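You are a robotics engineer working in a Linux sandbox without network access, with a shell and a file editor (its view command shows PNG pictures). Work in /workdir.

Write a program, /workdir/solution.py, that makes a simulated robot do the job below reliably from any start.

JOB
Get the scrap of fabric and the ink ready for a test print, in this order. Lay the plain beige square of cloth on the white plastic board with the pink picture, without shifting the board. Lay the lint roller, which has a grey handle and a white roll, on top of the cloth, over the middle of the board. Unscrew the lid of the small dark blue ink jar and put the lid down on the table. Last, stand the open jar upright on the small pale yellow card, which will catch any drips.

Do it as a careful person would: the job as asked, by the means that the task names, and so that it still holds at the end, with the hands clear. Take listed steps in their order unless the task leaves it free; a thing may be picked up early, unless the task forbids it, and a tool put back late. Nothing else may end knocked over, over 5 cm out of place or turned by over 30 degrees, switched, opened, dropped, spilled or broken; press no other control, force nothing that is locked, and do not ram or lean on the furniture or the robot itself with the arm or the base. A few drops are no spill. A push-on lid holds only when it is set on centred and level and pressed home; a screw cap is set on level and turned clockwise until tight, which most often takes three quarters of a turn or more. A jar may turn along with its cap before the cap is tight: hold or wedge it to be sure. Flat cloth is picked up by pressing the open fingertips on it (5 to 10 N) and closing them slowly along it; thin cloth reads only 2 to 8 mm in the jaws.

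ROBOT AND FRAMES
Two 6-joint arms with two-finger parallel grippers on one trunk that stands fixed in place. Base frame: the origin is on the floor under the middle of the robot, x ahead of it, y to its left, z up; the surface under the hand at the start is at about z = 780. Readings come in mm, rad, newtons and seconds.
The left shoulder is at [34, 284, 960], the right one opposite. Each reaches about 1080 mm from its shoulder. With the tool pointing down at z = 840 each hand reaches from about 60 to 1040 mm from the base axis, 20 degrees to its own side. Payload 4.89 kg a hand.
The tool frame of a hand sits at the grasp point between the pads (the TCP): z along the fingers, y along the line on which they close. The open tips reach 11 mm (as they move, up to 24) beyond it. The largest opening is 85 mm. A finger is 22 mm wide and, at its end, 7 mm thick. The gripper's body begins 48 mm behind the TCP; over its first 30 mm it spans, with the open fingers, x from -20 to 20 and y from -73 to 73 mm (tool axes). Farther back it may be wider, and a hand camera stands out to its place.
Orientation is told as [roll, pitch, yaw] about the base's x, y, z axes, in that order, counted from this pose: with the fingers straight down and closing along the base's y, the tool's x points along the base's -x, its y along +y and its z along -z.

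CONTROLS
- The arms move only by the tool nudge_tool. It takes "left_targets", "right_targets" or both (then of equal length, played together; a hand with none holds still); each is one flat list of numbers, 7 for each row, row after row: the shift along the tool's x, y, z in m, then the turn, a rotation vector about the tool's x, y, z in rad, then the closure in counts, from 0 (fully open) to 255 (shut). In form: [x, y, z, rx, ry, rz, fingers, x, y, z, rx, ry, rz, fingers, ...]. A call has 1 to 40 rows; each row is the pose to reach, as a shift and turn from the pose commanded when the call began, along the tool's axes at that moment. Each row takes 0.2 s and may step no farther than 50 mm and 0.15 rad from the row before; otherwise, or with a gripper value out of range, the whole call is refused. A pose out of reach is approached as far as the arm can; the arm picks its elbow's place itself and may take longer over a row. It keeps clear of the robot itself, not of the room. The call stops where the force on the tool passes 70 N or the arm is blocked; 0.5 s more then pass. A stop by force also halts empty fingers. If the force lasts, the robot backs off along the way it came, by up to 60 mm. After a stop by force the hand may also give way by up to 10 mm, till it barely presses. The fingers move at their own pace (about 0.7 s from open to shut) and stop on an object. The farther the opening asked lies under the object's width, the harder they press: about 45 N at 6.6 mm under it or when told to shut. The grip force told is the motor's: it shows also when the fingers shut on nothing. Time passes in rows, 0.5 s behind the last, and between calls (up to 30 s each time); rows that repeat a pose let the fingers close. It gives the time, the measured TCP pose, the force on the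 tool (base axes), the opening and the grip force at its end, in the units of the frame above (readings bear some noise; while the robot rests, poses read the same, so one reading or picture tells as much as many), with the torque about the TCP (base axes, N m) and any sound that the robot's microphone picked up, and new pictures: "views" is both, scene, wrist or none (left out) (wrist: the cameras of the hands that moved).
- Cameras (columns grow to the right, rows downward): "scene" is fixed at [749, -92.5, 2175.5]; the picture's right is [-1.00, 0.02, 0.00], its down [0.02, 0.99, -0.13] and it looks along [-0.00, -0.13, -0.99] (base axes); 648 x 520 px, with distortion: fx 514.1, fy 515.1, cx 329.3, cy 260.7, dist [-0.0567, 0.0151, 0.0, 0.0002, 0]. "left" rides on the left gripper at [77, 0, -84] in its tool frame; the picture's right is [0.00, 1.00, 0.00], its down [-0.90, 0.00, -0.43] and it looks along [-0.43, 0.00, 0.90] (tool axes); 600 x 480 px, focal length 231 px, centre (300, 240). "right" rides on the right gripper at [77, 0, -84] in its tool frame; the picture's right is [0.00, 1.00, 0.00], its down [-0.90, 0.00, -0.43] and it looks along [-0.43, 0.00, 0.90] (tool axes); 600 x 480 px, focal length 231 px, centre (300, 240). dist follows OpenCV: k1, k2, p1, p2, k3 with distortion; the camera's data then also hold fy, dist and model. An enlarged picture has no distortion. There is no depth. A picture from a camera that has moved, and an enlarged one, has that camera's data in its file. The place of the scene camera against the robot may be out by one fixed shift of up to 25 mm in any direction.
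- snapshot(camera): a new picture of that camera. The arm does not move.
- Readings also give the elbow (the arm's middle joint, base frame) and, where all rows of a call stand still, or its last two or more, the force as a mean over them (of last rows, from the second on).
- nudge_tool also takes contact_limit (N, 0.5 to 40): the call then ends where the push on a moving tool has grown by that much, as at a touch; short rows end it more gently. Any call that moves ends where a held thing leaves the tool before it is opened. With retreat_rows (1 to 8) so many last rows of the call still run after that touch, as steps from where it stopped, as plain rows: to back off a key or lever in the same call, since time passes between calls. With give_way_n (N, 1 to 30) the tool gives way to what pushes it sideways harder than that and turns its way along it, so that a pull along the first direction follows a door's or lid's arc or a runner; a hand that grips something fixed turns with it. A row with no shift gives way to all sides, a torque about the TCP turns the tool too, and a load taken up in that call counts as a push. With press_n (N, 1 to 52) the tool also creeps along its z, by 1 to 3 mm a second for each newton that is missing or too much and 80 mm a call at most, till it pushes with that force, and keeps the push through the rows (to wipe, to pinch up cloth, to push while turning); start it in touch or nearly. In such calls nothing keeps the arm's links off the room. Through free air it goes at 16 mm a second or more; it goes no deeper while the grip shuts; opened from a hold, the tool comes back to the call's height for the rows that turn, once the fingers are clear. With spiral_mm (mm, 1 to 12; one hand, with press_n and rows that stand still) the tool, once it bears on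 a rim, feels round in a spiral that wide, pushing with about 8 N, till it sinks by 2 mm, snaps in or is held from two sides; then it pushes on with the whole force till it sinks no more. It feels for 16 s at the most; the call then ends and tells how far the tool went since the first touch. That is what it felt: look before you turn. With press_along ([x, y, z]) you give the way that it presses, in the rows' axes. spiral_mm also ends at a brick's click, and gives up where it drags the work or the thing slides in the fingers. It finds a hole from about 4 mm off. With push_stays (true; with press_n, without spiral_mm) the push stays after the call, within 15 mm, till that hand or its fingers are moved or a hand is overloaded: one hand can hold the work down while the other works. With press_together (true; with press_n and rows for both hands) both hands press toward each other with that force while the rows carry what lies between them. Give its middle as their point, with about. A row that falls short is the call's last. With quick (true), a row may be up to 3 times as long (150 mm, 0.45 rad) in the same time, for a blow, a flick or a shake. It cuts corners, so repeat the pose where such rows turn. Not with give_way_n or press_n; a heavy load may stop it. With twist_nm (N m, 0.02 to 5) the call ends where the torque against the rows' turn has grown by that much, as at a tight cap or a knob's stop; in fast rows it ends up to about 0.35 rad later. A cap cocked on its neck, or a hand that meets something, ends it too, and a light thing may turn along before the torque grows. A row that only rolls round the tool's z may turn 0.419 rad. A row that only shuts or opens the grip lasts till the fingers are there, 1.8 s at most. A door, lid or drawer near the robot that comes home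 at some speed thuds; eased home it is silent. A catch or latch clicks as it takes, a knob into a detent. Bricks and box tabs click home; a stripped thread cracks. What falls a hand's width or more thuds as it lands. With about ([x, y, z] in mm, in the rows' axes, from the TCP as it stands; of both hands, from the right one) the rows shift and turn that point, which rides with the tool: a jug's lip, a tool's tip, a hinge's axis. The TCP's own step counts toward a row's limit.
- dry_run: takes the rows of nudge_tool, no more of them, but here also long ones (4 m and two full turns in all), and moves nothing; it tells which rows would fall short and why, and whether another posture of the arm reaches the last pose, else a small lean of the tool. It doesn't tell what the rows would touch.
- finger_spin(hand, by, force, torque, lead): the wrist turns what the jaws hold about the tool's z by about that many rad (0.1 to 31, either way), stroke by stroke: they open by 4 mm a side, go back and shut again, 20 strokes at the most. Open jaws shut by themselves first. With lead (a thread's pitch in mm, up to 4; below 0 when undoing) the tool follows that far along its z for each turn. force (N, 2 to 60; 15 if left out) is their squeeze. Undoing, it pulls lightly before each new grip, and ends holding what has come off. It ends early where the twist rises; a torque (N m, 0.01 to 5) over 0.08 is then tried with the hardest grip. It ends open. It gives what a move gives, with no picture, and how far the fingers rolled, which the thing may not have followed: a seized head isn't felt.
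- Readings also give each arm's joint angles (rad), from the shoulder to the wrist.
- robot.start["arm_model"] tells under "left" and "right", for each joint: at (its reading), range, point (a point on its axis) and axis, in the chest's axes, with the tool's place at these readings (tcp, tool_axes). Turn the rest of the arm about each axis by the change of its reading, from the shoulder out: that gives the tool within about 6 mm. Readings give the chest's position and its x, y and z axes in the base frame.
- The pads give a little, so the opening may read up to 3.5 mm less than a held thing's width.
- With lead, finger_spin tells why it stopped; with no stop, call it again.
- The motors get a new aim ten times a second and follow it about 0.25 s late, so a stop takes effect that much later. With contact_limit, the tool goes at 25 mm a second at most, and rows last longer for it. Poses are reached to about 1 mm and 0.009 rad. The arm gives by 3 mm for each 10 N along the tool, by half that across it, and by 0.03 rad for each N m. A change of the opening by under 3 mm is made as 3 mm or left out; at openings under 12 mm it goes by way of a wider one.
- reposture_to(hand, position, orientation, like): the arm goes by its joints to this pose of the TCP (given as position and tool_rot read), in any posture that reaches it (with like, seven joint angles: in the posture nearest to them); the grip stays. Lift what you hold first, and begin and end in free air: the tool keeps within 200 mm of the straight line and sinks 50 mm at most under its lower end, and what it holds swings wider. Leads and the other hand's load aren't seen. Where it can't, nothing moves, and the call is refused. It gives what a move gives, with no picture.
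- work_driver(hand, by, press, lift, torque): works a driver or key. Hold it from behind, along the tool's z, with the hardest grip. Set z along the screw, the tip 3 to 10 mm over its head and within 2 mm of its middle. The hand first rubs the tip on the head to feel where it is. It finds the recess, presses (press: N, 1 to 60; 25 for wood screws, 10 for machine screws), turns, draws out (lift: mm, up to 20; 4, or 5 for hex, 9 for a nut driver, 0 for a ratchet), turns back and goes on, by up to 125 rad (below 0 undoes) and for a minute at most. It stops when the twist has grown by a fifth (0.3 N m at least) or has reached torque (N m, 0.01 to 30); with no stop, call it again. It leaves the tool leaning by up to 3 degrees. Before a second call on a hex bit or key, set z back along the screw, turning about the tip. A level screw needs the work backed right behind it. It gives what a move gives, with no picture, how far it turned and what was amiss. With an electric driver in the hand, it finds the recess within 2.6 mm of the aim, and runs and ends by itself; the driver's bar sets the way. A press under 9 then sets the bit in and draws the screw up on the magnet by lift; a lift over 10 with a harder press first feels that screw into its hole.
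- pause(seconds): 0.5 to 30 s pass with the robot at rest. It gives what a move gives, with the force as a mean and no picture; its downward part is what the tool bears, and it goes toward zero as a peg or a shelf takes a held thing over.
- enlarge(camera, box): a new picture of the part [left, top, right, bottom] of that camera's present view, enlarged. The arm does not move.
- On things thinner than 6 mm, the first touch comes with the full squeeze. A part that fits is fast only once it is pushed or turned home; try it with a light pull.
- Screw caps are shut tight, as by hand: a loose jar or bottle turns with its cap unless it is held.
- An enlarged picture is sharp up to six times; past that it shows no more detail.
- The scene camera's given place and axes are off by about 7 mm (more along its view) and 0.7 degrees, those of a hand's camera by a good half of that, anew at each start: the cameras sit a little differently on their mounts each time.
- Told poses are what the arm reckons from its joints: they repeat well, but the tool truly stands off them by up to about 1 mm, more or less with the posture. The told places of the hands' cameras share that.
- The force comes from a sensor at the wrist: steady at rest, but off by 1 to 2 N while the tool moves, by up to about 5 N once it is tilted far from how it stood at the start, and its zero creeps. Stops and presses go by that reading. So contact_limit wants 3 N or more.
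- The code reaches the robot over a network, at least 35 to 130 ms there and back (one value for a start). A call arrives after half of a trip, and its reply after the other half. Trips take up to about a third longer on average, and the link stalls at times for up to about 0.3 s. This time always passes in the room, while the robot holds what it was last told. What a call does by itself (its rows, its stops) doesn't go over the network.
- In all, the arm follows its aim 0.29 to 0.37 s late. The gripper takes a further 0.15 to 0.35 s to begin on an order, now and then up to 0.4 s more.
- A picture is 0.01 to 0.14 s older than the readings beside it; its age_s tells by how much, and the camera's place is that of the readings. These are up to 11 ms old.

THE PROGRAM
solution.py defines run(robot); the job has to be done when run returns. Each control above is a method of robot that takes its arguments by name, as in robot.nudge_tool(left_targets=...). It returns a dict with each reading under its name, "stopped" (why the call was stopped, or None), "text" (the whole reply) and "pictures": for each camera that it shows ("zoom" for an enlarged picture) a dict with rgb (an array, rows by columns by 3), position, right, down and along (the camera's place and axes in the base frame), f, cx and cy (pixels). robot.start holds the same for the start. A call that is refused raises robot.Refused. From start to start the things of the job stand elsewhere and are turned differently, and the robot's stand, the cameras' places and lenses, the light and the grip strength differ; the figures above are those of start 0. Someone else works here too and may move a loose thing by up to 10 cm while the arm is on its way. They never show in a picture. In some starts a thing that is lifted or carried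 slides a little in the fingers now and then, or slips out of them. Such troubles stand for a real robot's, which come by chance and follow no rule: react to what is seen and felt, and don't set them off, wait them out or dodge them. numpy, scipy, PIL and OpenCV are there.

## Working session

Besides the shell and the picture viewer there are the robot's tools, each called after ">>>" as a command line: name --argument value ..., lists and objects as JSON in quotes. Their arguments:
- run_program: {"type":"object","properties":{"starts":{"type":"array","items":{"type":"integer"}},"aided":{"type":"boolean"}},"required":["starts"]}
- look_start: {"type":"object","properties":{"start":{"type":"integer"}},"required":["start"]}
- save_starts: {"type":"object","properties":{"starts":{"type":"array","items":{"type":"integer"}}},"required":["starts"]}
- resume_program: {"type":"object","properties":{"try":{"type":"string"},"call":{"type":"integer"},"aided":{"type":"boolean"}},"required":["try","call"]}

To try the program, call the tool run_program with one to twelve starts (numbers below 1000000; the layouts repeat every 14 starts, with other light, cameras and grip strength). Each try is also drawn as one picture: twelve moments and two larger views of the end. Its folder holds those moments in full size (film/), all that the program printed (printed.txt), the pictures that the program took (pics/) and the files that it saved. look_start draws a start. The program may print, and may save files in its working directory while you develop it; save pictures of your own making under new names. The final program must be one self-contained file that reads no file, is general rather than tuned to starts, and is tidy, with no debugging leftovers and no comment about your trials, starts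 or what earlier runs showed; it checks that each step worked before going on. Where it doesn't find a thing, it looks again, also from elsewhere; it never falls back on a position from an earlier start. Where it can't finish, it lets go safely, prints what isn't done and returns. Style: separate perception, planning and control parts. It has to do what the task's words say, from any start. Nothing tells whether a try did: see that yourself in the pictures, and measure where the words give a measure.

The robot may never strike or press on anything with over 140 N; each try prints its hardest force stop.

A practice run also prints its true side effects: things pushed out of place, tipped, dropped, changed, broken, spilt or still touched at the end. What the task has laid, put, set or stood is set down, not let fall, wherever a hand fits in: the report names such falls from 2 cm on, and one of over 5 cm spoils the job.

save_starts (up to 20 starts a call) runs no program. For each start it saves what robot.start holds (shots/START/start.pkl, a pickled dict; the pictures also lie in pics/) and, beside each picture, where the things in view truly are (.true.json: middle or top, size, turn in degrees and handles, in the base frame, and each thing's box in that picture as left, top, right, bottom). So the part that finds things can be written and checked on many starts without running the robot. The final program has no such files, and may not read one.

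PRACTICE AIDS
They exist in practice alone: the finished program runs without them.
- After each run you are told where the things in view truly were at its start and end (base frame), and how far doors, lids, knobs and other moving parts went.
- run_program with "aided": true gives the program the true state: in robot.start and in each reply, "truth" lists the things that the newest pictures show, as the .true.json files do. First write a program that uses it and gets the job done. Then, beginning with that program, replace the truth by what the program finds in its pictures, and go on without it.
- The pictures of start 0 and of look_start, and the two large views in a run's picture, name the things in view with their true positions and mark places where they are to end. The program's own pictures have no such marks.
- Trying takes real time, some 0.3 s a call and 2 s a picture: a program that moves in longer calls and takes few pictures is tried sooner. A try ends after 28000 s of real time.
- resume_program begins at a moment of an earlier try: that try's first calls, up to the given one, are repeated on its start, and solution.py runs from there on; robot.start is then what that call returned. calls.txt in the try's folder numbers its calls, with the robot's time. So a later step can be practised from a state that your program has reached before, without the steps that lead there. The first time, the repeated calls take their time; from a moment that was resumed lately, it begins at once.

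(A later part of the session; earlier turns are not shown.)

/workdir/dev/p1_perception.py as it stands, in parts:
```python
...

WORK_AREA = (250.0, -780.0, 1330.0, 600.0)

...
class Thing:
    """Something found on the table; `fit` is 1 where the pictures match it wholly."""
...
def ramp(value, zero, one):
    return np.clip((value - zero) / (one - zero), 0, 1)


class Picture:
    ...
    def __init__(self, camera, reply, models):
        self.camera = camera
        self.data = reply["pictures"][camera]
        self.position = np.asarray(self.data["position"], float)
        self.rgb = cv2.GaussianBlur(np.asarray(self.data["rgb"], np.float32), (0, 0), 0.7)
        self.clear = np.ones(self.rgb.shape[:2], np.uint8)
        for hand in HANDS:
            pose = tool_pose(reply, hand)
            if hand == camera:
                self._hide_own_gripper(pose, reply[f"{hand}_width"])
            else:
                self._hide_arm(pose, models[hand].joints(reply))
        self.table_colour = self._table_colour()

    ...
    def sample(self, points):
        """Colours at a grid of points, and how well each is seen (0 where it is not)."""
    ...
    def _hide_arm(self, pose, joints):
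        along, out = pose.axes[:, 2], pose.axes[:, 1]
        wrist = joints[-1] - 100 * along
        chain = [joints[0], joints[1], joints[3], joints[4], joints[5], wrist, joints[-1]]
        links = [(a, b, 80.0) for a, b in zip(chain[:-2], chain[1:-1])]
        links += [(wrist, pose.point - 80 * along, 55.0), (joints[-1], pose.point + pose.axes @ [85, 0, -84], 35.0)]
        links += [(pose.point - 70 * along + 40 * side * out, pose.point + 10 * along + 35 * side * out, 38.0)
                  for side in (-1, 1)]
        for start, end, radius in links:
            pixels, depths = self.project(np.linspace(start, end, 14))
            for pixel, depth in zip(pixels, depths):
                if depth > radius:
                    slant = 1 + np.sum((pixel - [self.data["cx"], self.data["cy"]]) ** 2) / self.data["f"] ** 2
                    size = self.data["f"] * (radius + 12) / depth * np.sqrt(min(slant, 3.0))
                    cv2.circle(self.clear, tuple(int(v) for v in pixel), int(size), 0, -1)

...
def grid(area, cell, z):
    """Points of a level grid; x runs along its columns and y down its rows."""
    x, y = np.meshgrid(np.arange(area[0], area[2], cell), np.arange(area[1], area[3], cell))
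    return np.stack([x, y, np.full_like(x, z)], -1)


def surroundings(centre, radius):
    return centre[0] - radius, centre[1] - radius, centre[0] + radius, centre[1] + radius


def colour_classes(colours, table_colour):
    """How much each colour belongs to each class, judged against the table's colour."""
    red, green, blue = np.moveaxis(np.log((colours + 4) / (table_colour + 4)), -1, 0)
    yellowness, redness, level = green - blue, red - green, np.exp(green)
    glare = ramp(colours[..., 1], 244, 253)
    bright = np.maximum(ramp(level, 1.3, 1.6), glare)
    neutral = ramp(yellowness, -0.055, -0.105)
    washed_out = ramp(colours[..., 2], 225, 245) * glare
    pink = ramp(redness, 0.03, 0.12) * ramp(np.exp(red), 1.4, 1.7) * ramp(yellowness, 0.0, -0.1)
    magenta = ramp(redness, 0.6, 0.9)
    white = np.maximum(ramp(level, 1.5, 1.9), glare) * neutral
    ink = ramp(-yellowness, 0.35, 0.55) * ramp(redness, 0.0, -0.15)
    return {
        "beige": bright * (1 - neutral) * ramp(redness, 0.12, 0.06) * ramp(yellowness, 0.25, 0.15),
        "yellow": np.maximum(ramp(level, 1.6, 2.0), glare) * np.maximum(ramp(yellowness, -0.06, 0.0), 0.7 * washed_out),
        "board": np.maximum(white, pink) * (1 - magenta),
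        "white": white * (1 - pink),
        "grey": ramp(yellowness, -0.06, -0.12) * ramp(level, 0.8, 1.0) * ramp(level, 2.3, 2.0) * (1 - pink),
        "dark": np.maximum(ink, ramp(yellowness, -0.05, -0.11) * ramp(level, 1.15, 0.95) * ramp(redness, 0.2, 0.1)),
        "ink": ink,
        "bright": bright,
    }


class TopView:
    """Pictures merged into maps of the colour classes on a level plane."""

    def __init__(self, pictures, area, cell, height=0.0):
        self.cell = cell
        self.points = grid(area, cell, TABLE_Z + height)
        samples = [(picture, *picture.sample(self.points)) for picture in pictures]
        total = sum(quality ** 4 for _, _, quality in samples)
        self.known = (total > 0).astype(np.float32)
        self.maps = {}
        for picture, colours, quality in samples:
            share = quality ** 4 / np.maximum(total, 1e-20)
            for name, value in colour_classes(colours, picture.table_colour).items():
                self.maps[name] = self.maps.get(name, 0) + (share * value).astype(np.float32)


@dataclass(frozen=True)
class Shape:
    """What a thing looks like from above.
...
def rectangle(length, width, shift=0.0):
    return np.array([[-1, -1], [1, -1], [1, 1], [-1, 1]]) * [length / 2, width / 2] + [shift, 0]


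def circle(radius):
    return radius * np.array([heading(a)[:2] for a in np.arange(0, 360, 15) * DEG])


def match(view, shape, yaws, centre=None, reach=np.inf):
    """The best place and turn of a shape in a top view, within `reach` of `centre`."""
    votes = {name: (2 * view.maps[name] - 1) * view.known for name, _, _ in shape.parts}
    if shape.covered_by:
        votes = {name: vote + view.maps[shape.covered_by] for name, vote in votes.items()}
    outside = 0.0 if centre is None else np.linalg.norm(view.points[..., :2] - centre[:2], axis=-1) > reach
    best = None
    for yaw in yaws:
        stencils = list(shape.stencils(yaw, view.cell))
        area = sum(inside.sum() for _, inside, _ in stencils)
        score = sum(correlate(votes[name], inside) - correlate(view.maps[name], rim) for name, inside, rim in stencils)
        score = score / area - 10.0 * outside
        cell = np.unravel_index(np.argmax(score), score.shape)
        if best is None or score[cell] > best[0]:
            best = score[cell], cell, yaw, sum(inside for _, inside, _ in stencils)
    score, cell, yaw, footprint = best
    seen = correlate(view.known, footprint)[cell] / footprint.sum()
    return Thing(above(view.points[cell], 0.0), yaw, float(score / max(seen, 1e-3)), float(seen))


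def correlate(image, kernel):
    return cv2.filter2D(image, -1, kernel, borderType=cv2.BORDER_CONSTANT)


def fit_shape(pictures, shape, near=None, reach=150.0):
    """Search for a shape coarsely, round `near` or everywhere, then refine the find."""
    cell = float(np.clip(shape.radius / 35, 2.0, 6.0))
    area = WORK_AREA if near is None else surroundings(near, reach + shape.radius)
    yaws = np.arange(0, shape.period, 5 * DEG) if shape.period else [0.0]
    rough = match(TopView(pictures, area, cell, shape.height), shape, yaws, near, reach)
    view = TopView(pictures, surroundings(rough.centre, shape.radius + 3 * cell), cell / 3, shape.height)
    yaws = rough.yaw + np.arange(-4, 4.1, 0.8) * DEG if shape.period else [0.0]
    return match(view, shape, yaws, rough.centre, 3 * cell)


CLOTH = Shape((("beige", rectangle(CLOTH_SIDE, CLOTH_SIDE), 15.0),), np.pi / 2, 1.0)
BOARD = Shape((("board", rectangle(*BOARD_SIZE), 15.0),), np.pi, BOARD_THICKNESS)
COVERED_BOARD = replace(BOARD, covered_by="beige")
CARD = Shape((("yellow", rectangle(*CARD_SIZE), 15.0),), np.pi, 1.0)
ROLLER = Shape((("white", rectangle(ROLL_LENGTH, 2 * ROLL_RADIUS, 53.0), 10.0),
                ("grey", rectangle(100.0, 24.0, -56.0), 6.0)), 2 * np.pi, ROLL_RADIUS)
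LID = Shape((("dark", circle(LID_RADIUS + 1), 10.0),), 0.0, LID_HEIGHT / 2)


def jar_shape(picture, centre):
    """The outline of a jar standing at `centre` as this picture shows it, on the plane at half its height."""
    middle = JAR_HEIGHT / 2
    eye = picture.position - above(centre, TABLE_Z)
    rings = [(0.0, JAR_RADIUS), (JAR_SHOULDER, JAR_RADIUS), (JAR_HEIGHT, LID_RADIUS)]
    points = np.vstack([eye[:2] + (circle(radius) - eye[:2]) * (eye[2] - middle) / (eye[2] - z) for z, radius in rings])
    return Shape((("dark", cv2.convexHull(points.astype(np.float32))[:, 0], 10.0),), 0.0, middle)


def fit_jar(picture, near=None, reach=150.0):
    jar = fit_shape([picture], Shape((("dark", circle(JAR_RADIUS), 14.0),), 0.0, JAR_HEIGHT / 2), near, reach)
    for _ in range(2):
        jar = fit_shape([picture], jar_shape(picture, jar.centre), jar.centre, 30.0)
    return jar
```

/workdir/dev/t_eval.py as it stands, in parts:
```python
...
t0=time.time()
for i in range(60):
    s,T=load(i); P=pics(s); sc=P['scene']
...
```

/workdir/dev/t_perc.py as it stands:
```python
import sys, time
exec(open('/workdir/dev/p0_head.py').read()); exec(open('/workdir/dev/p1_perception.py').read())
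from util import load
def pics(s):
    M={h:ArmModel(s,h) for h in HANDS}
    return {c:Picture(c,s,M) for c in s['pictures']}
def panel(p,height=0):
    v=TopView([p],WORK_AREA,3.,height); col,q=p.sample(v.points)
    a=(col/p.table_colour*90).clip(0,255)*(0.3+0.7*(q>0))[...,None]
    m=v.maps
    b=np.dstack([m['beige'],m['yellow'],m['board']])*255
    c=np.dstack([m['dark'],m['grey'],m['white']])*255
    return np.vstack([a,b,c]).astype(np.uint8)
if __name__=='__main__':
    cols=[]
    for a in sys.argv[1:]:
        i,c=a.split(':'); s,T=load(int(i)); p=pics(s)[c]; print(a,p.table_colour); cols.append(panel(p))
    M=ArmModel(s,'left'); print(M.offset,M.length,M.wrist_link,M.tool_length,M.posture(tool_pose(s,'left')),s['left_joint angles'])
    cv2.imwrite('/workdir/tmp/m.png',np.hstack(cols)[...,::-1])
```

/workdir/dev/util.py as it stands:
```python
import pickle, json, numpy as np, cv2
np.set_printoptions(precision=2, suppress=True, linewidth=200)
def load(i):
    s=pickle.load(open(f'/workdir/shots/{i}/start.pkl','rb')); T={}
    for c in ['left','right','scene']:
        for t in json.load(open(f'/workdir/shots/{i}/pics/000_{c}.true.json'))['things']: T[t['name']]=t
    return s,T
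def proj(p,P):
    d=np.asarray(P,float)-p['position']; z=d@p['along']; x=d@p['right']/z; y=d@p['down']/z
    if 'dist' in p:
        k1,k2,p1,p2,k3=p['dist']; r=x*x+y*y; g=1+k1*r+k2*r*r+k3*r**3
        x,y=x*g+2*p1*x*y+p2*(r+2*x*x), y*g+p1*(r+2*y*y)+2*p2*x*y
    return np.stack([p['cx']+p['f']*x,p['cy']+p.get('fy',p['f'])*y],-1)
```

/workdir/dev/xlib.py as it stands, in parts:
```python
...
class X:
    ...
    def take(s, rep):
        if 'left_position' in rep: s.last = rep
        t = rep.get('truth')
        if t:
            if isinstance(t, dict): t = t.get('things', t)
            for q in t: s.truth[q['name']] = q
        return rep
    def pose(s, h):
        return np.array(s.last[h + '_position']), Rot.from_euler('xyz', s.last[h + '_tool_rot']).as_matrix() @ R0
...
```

View /workdir/tmp/m.png

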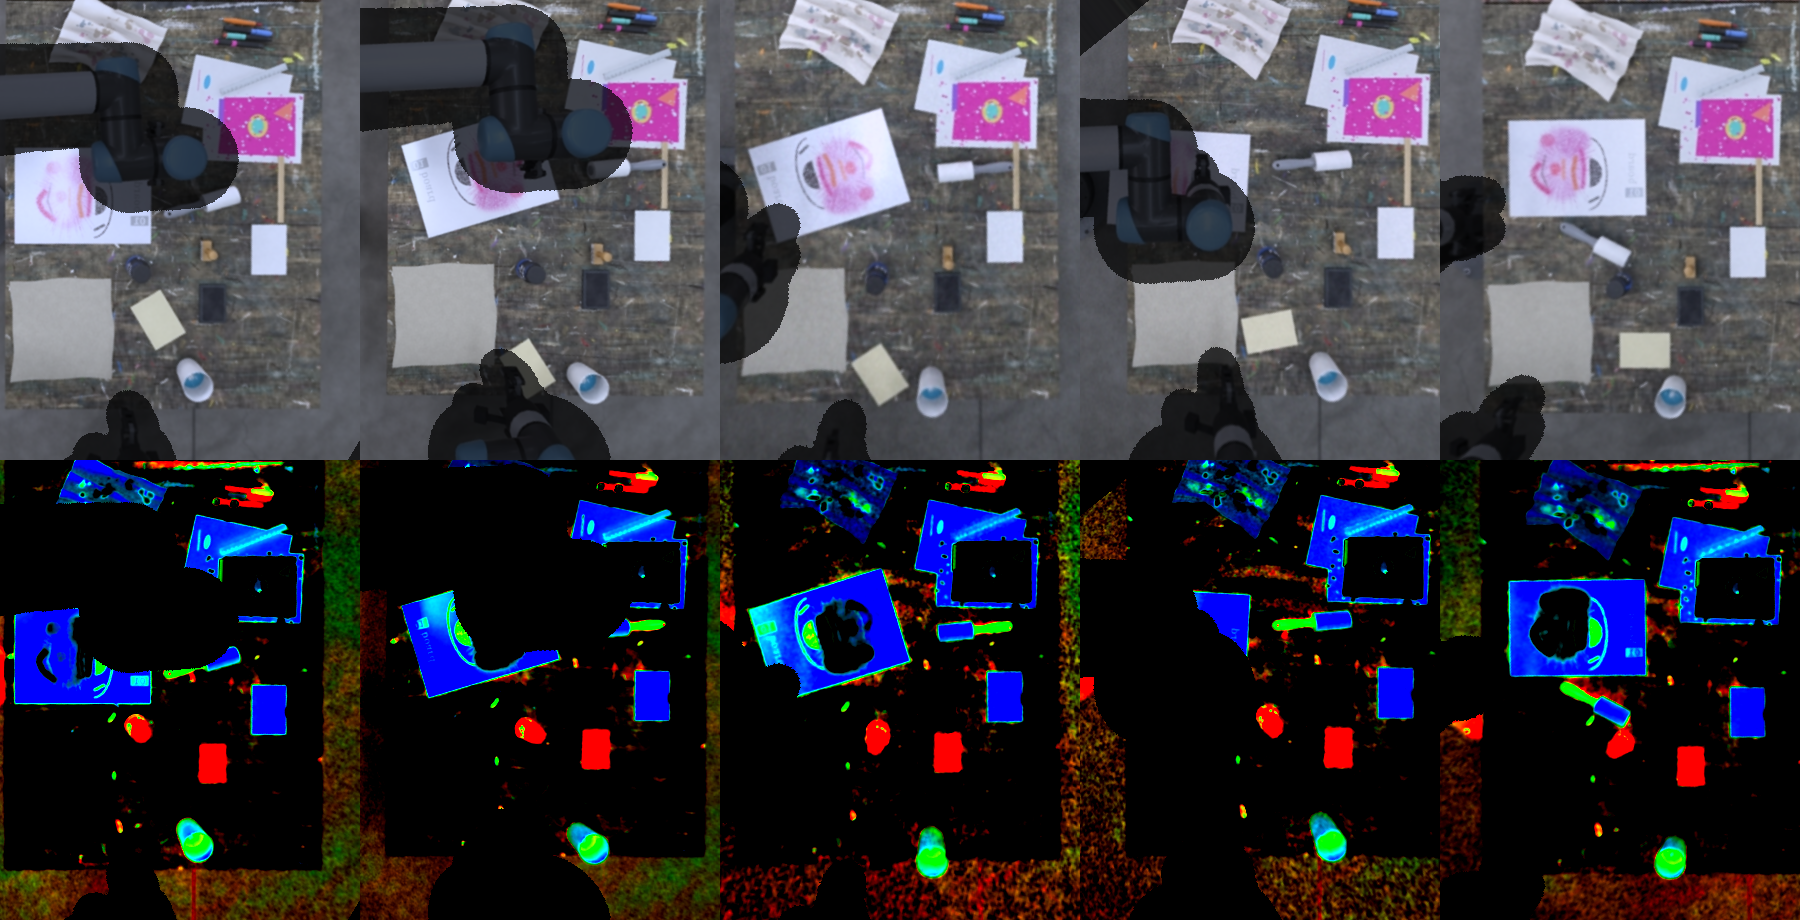

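```bash
cd /workdir/dev; cat > p0_head.py <<'EOF'
"""Get the cloth, the lint roller and the ink jar ready for a test print.

The parts are geometry, perception, planning, control and the job itself.
Lengths are in mm, angles in rad, and places are in the robot's base frame.
"""
from dataclasses import dataclass, replace
from itertools import product

import cv2
import numpy as np
from scipy.spatial.transform import Rotation

HANDS = ("left", "right")
UP = np.array([0.0, 0.0, 1.0])
DEG = np.pi / 180

TABLE_Z = 780.0
CLOTH_SIDE = 303.0
BOARD_SIZE, BOARD_THICKNESS = (408.0, 287.0), 2.0
CARD_SIZE = (150.0, 105.0)
ROLLER_LENGTH, ROLL_LENGTH, ROLL_RADIUS = 217.0, 104.0, 25.5
JAR_RADIUS, JAR_SHOULDER, JAR_HEIGHT = 31.0, 58.0, 81.0
LID_RADIUS, LID_HEIGHT = 26.3, 14.0

OPEN, SHUT = 85.0, 0.0
FINGERTIP = 22.0
CAMERA_MOUNT = np.array([77.0, 0.0, -84.0])


class Setback(Exception):
    """A step did not go as planned and has to be begun again."""


# ---------------------------------------------------------------- geometry

def above(point, z):
    return np.array([point[0], point[1], z], float)


def heading(angle):
    return np.array([np.cos(angle), np.sin(angle), 0.0])


def bearing(vector):
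    return np.arctan2(vector[1], vector[0])


def flat_distance(a, b):
    return np.hypot(a[0] - b[0], a[1] - b[1])


def wrap(angle, period=2 * np.pi):
    return (angle + period / 2) % period - period / 2


def turn(vector):
    return Rotation.from_rotvec(vector).as_matrix()


@dataclass(frozen=True)
class Pose:
    """A tool pose. With no pitch and roll the fingers point down and close square to `yaw`."""
    point: np.ndarray
    yaw: float = 0.0
    pitch: float = 0.0
    roll: float = 0.0

    @classmethod
    def read(cls, reply, hand):
        roll, pitch, yaw = reply[f"{hand}_tool_rot"]
        return cls(np.array(reply[f"{hand}_position"], float), yaw, pitch, roll)

    @property
    def axes(self):
        return Rotation.from_euler("xyz", [self.roll, self.pitch, self.yaw]).as_matrix() * [-1, 1, -1]

    def shifted(self, offset):
        return replace(self, point=self.point + offset)

    def at_height(self, z):
        return replace(self, point=above(self.point, z))

    def backed(self, distance):
        return self.shifted(-distance * self.axes[:, 2])

    def toward(self, other, share):
        return Pose(*(mine + (theirs - mine) * share for mine, theirs in zip(vars(self).values(), vars(other).values())))


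class ArmModel:
    """Where the links of one arm are, and which tool poses it can take."""
    STRETCH_MARGIN = 12.0
    ROLL_MARGIN = 8 * DEG

    def __init__(self, start, hand):
        model = start["arm_model"][hand]
        self.hand = hand
        self.at = np.array(model["at"])
        self.points = np.array(model["point"]) @ np.array(start["chest axes"]) + start["chest position"]
        self.axes = np.array(model["axis"]) @ np.array(start["chest axes"])
        self.base = self.points[0]
        across = self.axes[1]
        in_plane = self.points - np.outer((self.points - self.base) @ across, across)
        self.offset = (self.points[5] - self.base) @ across
        self.length = np.linalg.norm(in_plane[3] - self.base) + np.linalg.norm(in_plane[4] - in_plane[3])
        to_tcp = np.subtract(model["tcp"], model["point"][5])
        self.wrist_link, self.tool_length = abs(to_tcp @ model["axis"][5]), abs(to_tcp @ model["axis"][6])
        self.roll_limit = model["range"][6][1]

    def joints(self, reply):
        """The joints' places, from the base to the flange."""
        changes = np.array(reply[f"{self.hand}_joint angles"]) - self.at
        points = self.points.copy()
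        for k in reversed(range(len(points))):
            points[k:] = (points[k:] - points[k]) @ turn(self.axes[k] * changes[k]).T + points[k]
        return points

    def posture(self, pose):
        """How far the arm stretches for this pose, and the last joint's angle."""
        axes = pose.axes
        wrist = pose.point - self.tool_length * axes[:, 2] - self.base
        swing = bearing(wrist) - np.arcsin(np.clip(self.offset / np.hypot(*wrist[:2]), -1, 1))
        across = heading(swing + np.pi / 2)
        link = np.cross(axes[:, 2], across)
        link /= np.linalg.norm(link)
        stretch = np.linalg.norm(wrist - self.wrist_link * link - self.offset * across)
        return stretch, np.arctan2(axes[:, 1] @ link, -axes[:, 0] @ link)

    def reaches(self, *poses):
        return all(stretch < self.length - self.STRETCH_MARGIN and abs(roll) < self.roll_limit - self.ROLL_MARGIN
                   for stretch, roll in map(self.posture, poses))

EOF
python3 - <<'EOF'
s=open('p1_perception.py').read()
s=s.replace("tool_pose(reply, hand)","Pose.read(reply, hand)").replace("pose.axes @ [85, 0, -84]","pose.axes @ CAMERA_MOUNT")
# classes
s=s.replace('''    return {
        "beige"''','''    dark = np.maximum(ink, ramp(yellowness, -0.05, -0.11) * ramp(level, 1.15, 0.95) * ramp(redness, 0.2, 0.1))
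    grey = ramp(yellowness, -0.06, -0.12) * ramp(level, 0.8, 1.0) * ramp(level, 2.3, 2.0) * (1 - pink) * (1 - glare)
    wood = ramp(redness, 0.1, 0.18) * ramp(yellowness, 0.1, 0.2)
    return {
        "beige"''')
a=s.index('        "grey": ramp('); b=s.index('class TopView')
s=s[:a]+'''        "grey": grey,
        "dark": dark,
        "ink": ink,
        "bright": bright,
        "solid": np.maximum.reduce([dark, grey * ramp(level, 1.95, 1.8), wood]),
    }


'''+s[b:]
a=s.index('def match(view'); 
s=s[:a]+'''def correlate(image, kernel):
    return cv2.filter2D(image, -1, kernel, borderType=cv2.BORDER_CONSTANT)


def match(view, shape, yaws, allowed):
    """The best place and turn of a shape in a top view, with its centre on an allowed cell."""
    votes = {name: (2 * view.maps[name] - 1) * view.known for name, _, _ in shape.parts}
    if shape.covered_by:
        votes = {name: np.maximum(vote, view.maps[shape.covered_by] - 1) * view.known for name, vote in votes.items()}
    best = None
    for yaw in yaws:
        stencils = list(shape.stencils(yaw, view.cell))
        score = sum(correlate(votes[name], inside) - correlate(view.maps[name], rim) for name, inside, rim in stencils)
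        cell = np.unravel_index(np.argmax(np.where(allowed, score, -np.inf)), score.shape)
        if best is None or score[cell] > best[0]:
            best = score[cell], cell, yaw, sum(inside for _, inside, _ in stencils)
    score, cell, yaw, footprint = best
    telling = view.known * (1 - view.maps[shape.covered_by]) if shape.covered_by else view.known
    seen = correlate(telling, footprint)[cell]
    return Thing(above(view.points[cell], 0.0), yaw, float(score / max(seen, 1.0)), float(seen / footprint.sum()))


def fit_shape(pictures, shape, near=None, reach=150.0, ruled_out=()):
    """Search for a shape coarsely, round `near` or all over the work area, then refine the find."""
    cell = float(np.clip(shape.radius / 35, 2.0 if near is not None else 4.0, 6.0))
    area = np.array(WORK_AREA if near is None else surroundings(near, reach))
    view = TopView(pictures, area + shape.radius * np.array([-1, -1, 1, 1]), cell, shape.height)
    allowed = np.all((view.points[..., :2] >= area[:2]) & (view.points[..., :2] <= area[2:]), axis=-1)
    for place in ruled_out:
        allowed &= view.distance_to(place) > 50.0
    rough = match(view, shape, np.arange(0, shape.period, 5 * DEG) if shape.period else [0.0], allowed)
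    view = TopView(pictures, surroundings(rough.centre, shape.radius + 3 * cell), cell / 3, shape.height)
    yaws = rough.yaw + np.arange(-4, 4.1, 0.8) * DEG if shape.period else [0.0]
    return match(view, shape, yaws, view.distance_to(rough.centre) < 3 * cell)


SHAPES = {
    "cloth": Shape((("beige", rectangle(CLOTH_SIDE, CLOTH_SIDE), 15.0),), np.pi / 2, 1.0),
    "board": Shape((("board", rectangle(*BOARD_SIZE), 15.0),), np.pi, BOARD_THICKNESS, covered_by="beige"),
    "card": Shape((("yellow", rectangle(*CARD_SIZE), 15.0),), np.pi, 1.0, covered_by="dark"),
    "roller": Shape((("white", rectangle(ROLL_LENGTH, 2 * ROLL_RADIUS, 53.0), 10.0),
                     ("grey", rectangle(100.0, 24.0, -56.0), 6.0)), 2 * np.pi, ROLL_RADIUS),
    "jar": Shape((("dark", circle(JAR_RADIUS), 14.0),), 0.0, JAR_HEIGHT / 2),
    "lid": Shape((("dark", circle(LID_RADIUS + 1), 10.0),), 0.0, LID_HEIGHT / 2),
}


def jar_outline(picture, centre):
    """The shape that a jar standing at `centre` has in this picture, on the plane at half its height."""
    middle = JAR_HEIGHT / 2
    eye = picture.position - above(centre, TABLE_Z)
    rings = [(0.0, JAR_RADIUS), (JAR_SHOULDER, JAR_RADIUS), (JAR_HEIGHT, LID_RADIUS)]
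    points = np.vstack([eye[:2] + (circle(radius) - eye[:2]) * (eye[2] - middle) / (eye[2] - z) for z, radius in rings])
    return Shape((("dark", cv2.convexHull(points.astype(np.float32))[:, 0], 10.0),), 0.0, middle)


def fit_jar(picture, near=None, reach=150.0, ruled_out=()):
    """Of the likeliest dark round spots, the one that best has the outline of a standing jar."""
    spots, jars = list(ruled_out), []
    for _ in range(3):
        jar = fit_shape([picture], SHAPES["jar"], near, reach, spots)
        spots.append(jar.centre)
        for _ in range(2):
            jar = fit_shape([picture], jar_outline(picture, jar.centre), jar.centre, 25.0)
        jars.append(jar)
    return max(jars, key=lambda jar: jar.fit * jar.seen)


def find(name, pictures, near=None, reach=150.0, ruled_out=()):
    """The named thing as these pictures show it, or None."""
    if name == "jar":
        thing = max((fit_jar(picture, near, reach, ruled_out) for picture in pictures), key=lambda t: t.fit * t.seen)
    else:
        thing = fit_shape(pictures, SHAPES[name], near, reach, ruled_out)
    least_seen = 0.12 if name == "board" else 0.3
    return thing if thing.fit > 0.5 and thing.seen > least_seen else None


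def jar_is_open(picture, jar):
    """An open jar shows its blue mouth where a shut one shows the grey lid."""
    view = TopView([picture], surroundings(jar.centre, LID_RADIUS), 1.0, JAR_HEIGHT - 2)
    mouth = (view.distance_to(jar.centre) < LID_RADIUS - 7) & (view.known > 0)
    return mouth.any() and view.maps["ink"][mouth].mean() > 0.4


def cloth_edge(picture, point, outward):
    """How far past `point`, which lies about on the cloth's edge, the cloth really ends."""
    steps, band = np.arange(-35.0, 20.0), np.arange(-8.0, 9.0, 2.0)
    points = above(point, TABLE_Z + 1) + steps[:, None, None] * outward + band[None, :, None] * np.cross(UP, outward)
    colours, quality = picture.sample(points)
    profile = np.log(colours.mean(axis=1) + 4)
    differs = np.abs(profile - np.median(profile[:15], axis=0)).max(axis=1) > 0.16
    edge = np.argmax(differs & (steps > -20))
    return steps[edge] if differs[edge] and steps[edge] > -20 and quality[:edge + 1].all() else 0.0


def patches(pictures, names):
    """The (x, y) points of all patches of these colour classes that are too broad to be paint stains."""
    view = TopView(pictures, WORK_AREA, 4.0)
    marked = cv2.blur(sum(view.maps[name] for name in names), (2, 2)) > 0.6
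    broad = cv2.morphologyEx(marked.astype(np.uint8), cv2.MORPH_OPEN, cv2.getStructuringElement(cv2.MORPH_ELLIPSE, (7, 7)))
    return view.points[broad > 0][:, :2]

'''
s=s.replace('''                self.maps[name] = self.maps.get(name, 0) + (share * value).astype(np.float32)
''','''                self.maps[name] = self.maps.get(name, 0) + (share * value).astype(np.float32)

    def distance_to(self, place):
        return np.linalg.norm(self.points[..., :2] - place[:2], axis=-1)
''')
s=s.replace("WORK_AREA = (250.0, -780.0, 1330.0, 600.0)","WORK_AREA = (280.0, -700.0, 1300.0, 560.0)")
open('p1_perception.py','w').write(s)
s=open('t_eval.py').read()
for k in ('CLOTH','BOARD','CARD','ROLLER'): s=s.replace(k,f'SHAPES["{k.lower()}"]')
s=s.replace("range(60)","range(int(sys.argv[1]),60,int(sys.argv[2]))")
open('t_eval.py','w').write(s)
s=open('t_perc.py').read().replace("tool_pose(s,'left')","Pose.read(s,'left')")
open('t_perc.py','w').write(s)
EOF
cat > t_clut.py <<'EOF'
from t_perc import *
cols=[]
for i in (0,8,12,21,23,33,41,47,52,58):
    s,T=load(i); P=pics(s); ps=[P['scene']] if i<40 else list(P.values())
    g=grid(WORK_AREA,3.,780.); col,q=P['scene'].sample(g); a=np.ascontiguousarray((col*0.8).astype(np.uint8))
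    for x,y in patches(ps,['solid']): cv2.circle(a,(int((x-WORK_AREA[0])/3),int((y-WORK_AREA[1])/3)),1,(255,0,0),-1)
    cols.append(a)
cv2.imwrite('/workdir/tmp/m.png',np.vstack([np.hstack(cols[:5]),np.hstack(cols[5:])])[...,::-1])
M=ArmModel(s,'left'); print(M.offset,M.length,M.wrist_link,M.tool_length,M.posture(Pose.read(s,'left')),s['left_joint angles'])
EOF
python3 t_clut.py; python3 t_eval.py 1 2
```

```text
-133.99564999999998 816.9582324524958 100.01201999999996 242.08208000000002 (np.float64(532.2497782646705), np.float64(-0.17675664843727917)) [0.176, 0.019, 0.0, 1.724, 1.744, 1.571, 0.176]
2.6306487957636517
cloth err pct50/90/max [16.14 29.02 41.03] mean [-1.01 -0.63] yaw [1.4 2.4] fit [0.87 0.89 0.92] seen [0.33 0.85]
cloth_w err pct50/90/max [ 7.11 12.63 14.16] mean [ 3.49 -4.51] yaw [1.4 2.2] fit [0.83 0.86 0.89] seen [0.51 1.  ]
[[ 11.     3.49 -12.51  12.99   0.2    0.93   0.82]
 [ 13.     9.49 -10.51  14.16  -1.4    0.91   1.  ]
 [ 25.     1.49 -12.51  12.6    0.2    0.91   0.69]
 [ 43.     5.49 -12.51  13.66  -1.4    0.92   1.  ]]
board err pct50/90/max [14.45 27.41 34.85] mean [-3.33  1.17] yaw [0.4 1. ] fit [0.88 0.91 0.93] seen [0.1  0.77]
board_w err pct50/90/max [ 5.1   9.21 10.23] mean [-0.83 -0.83] yaw [0.4 0.8] fit [0.36 0.85 0.89] seen [0.54 0.92]
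card err pct50/90/max [14.65 26.92 43.59] mean [-2.6  5.4] yaw [0.2 1.2] fit [0.78 0.88 0.91] seen [0.44 1.  ]
roller err pct50/90/max [ 17.8   33.64 290.12] mean [-1.94 -0.77] yaw [  0.4 108.2] fit [0.65 0.74 0.77] seen [0.61 1.  ]
[[  11.    -34.44 -285.77  287.84  -63.2     0.65    0.68]
 [  49.   -133.77 -257.44  290.12  108.2     0.67    0.68]]
jar err pct50/90/max [13.05 24.35 31.33] mean [-0.04  0.99] yaw [0. 0.] fit [0.72 0.76 0.79] seen [1. 1.]
```

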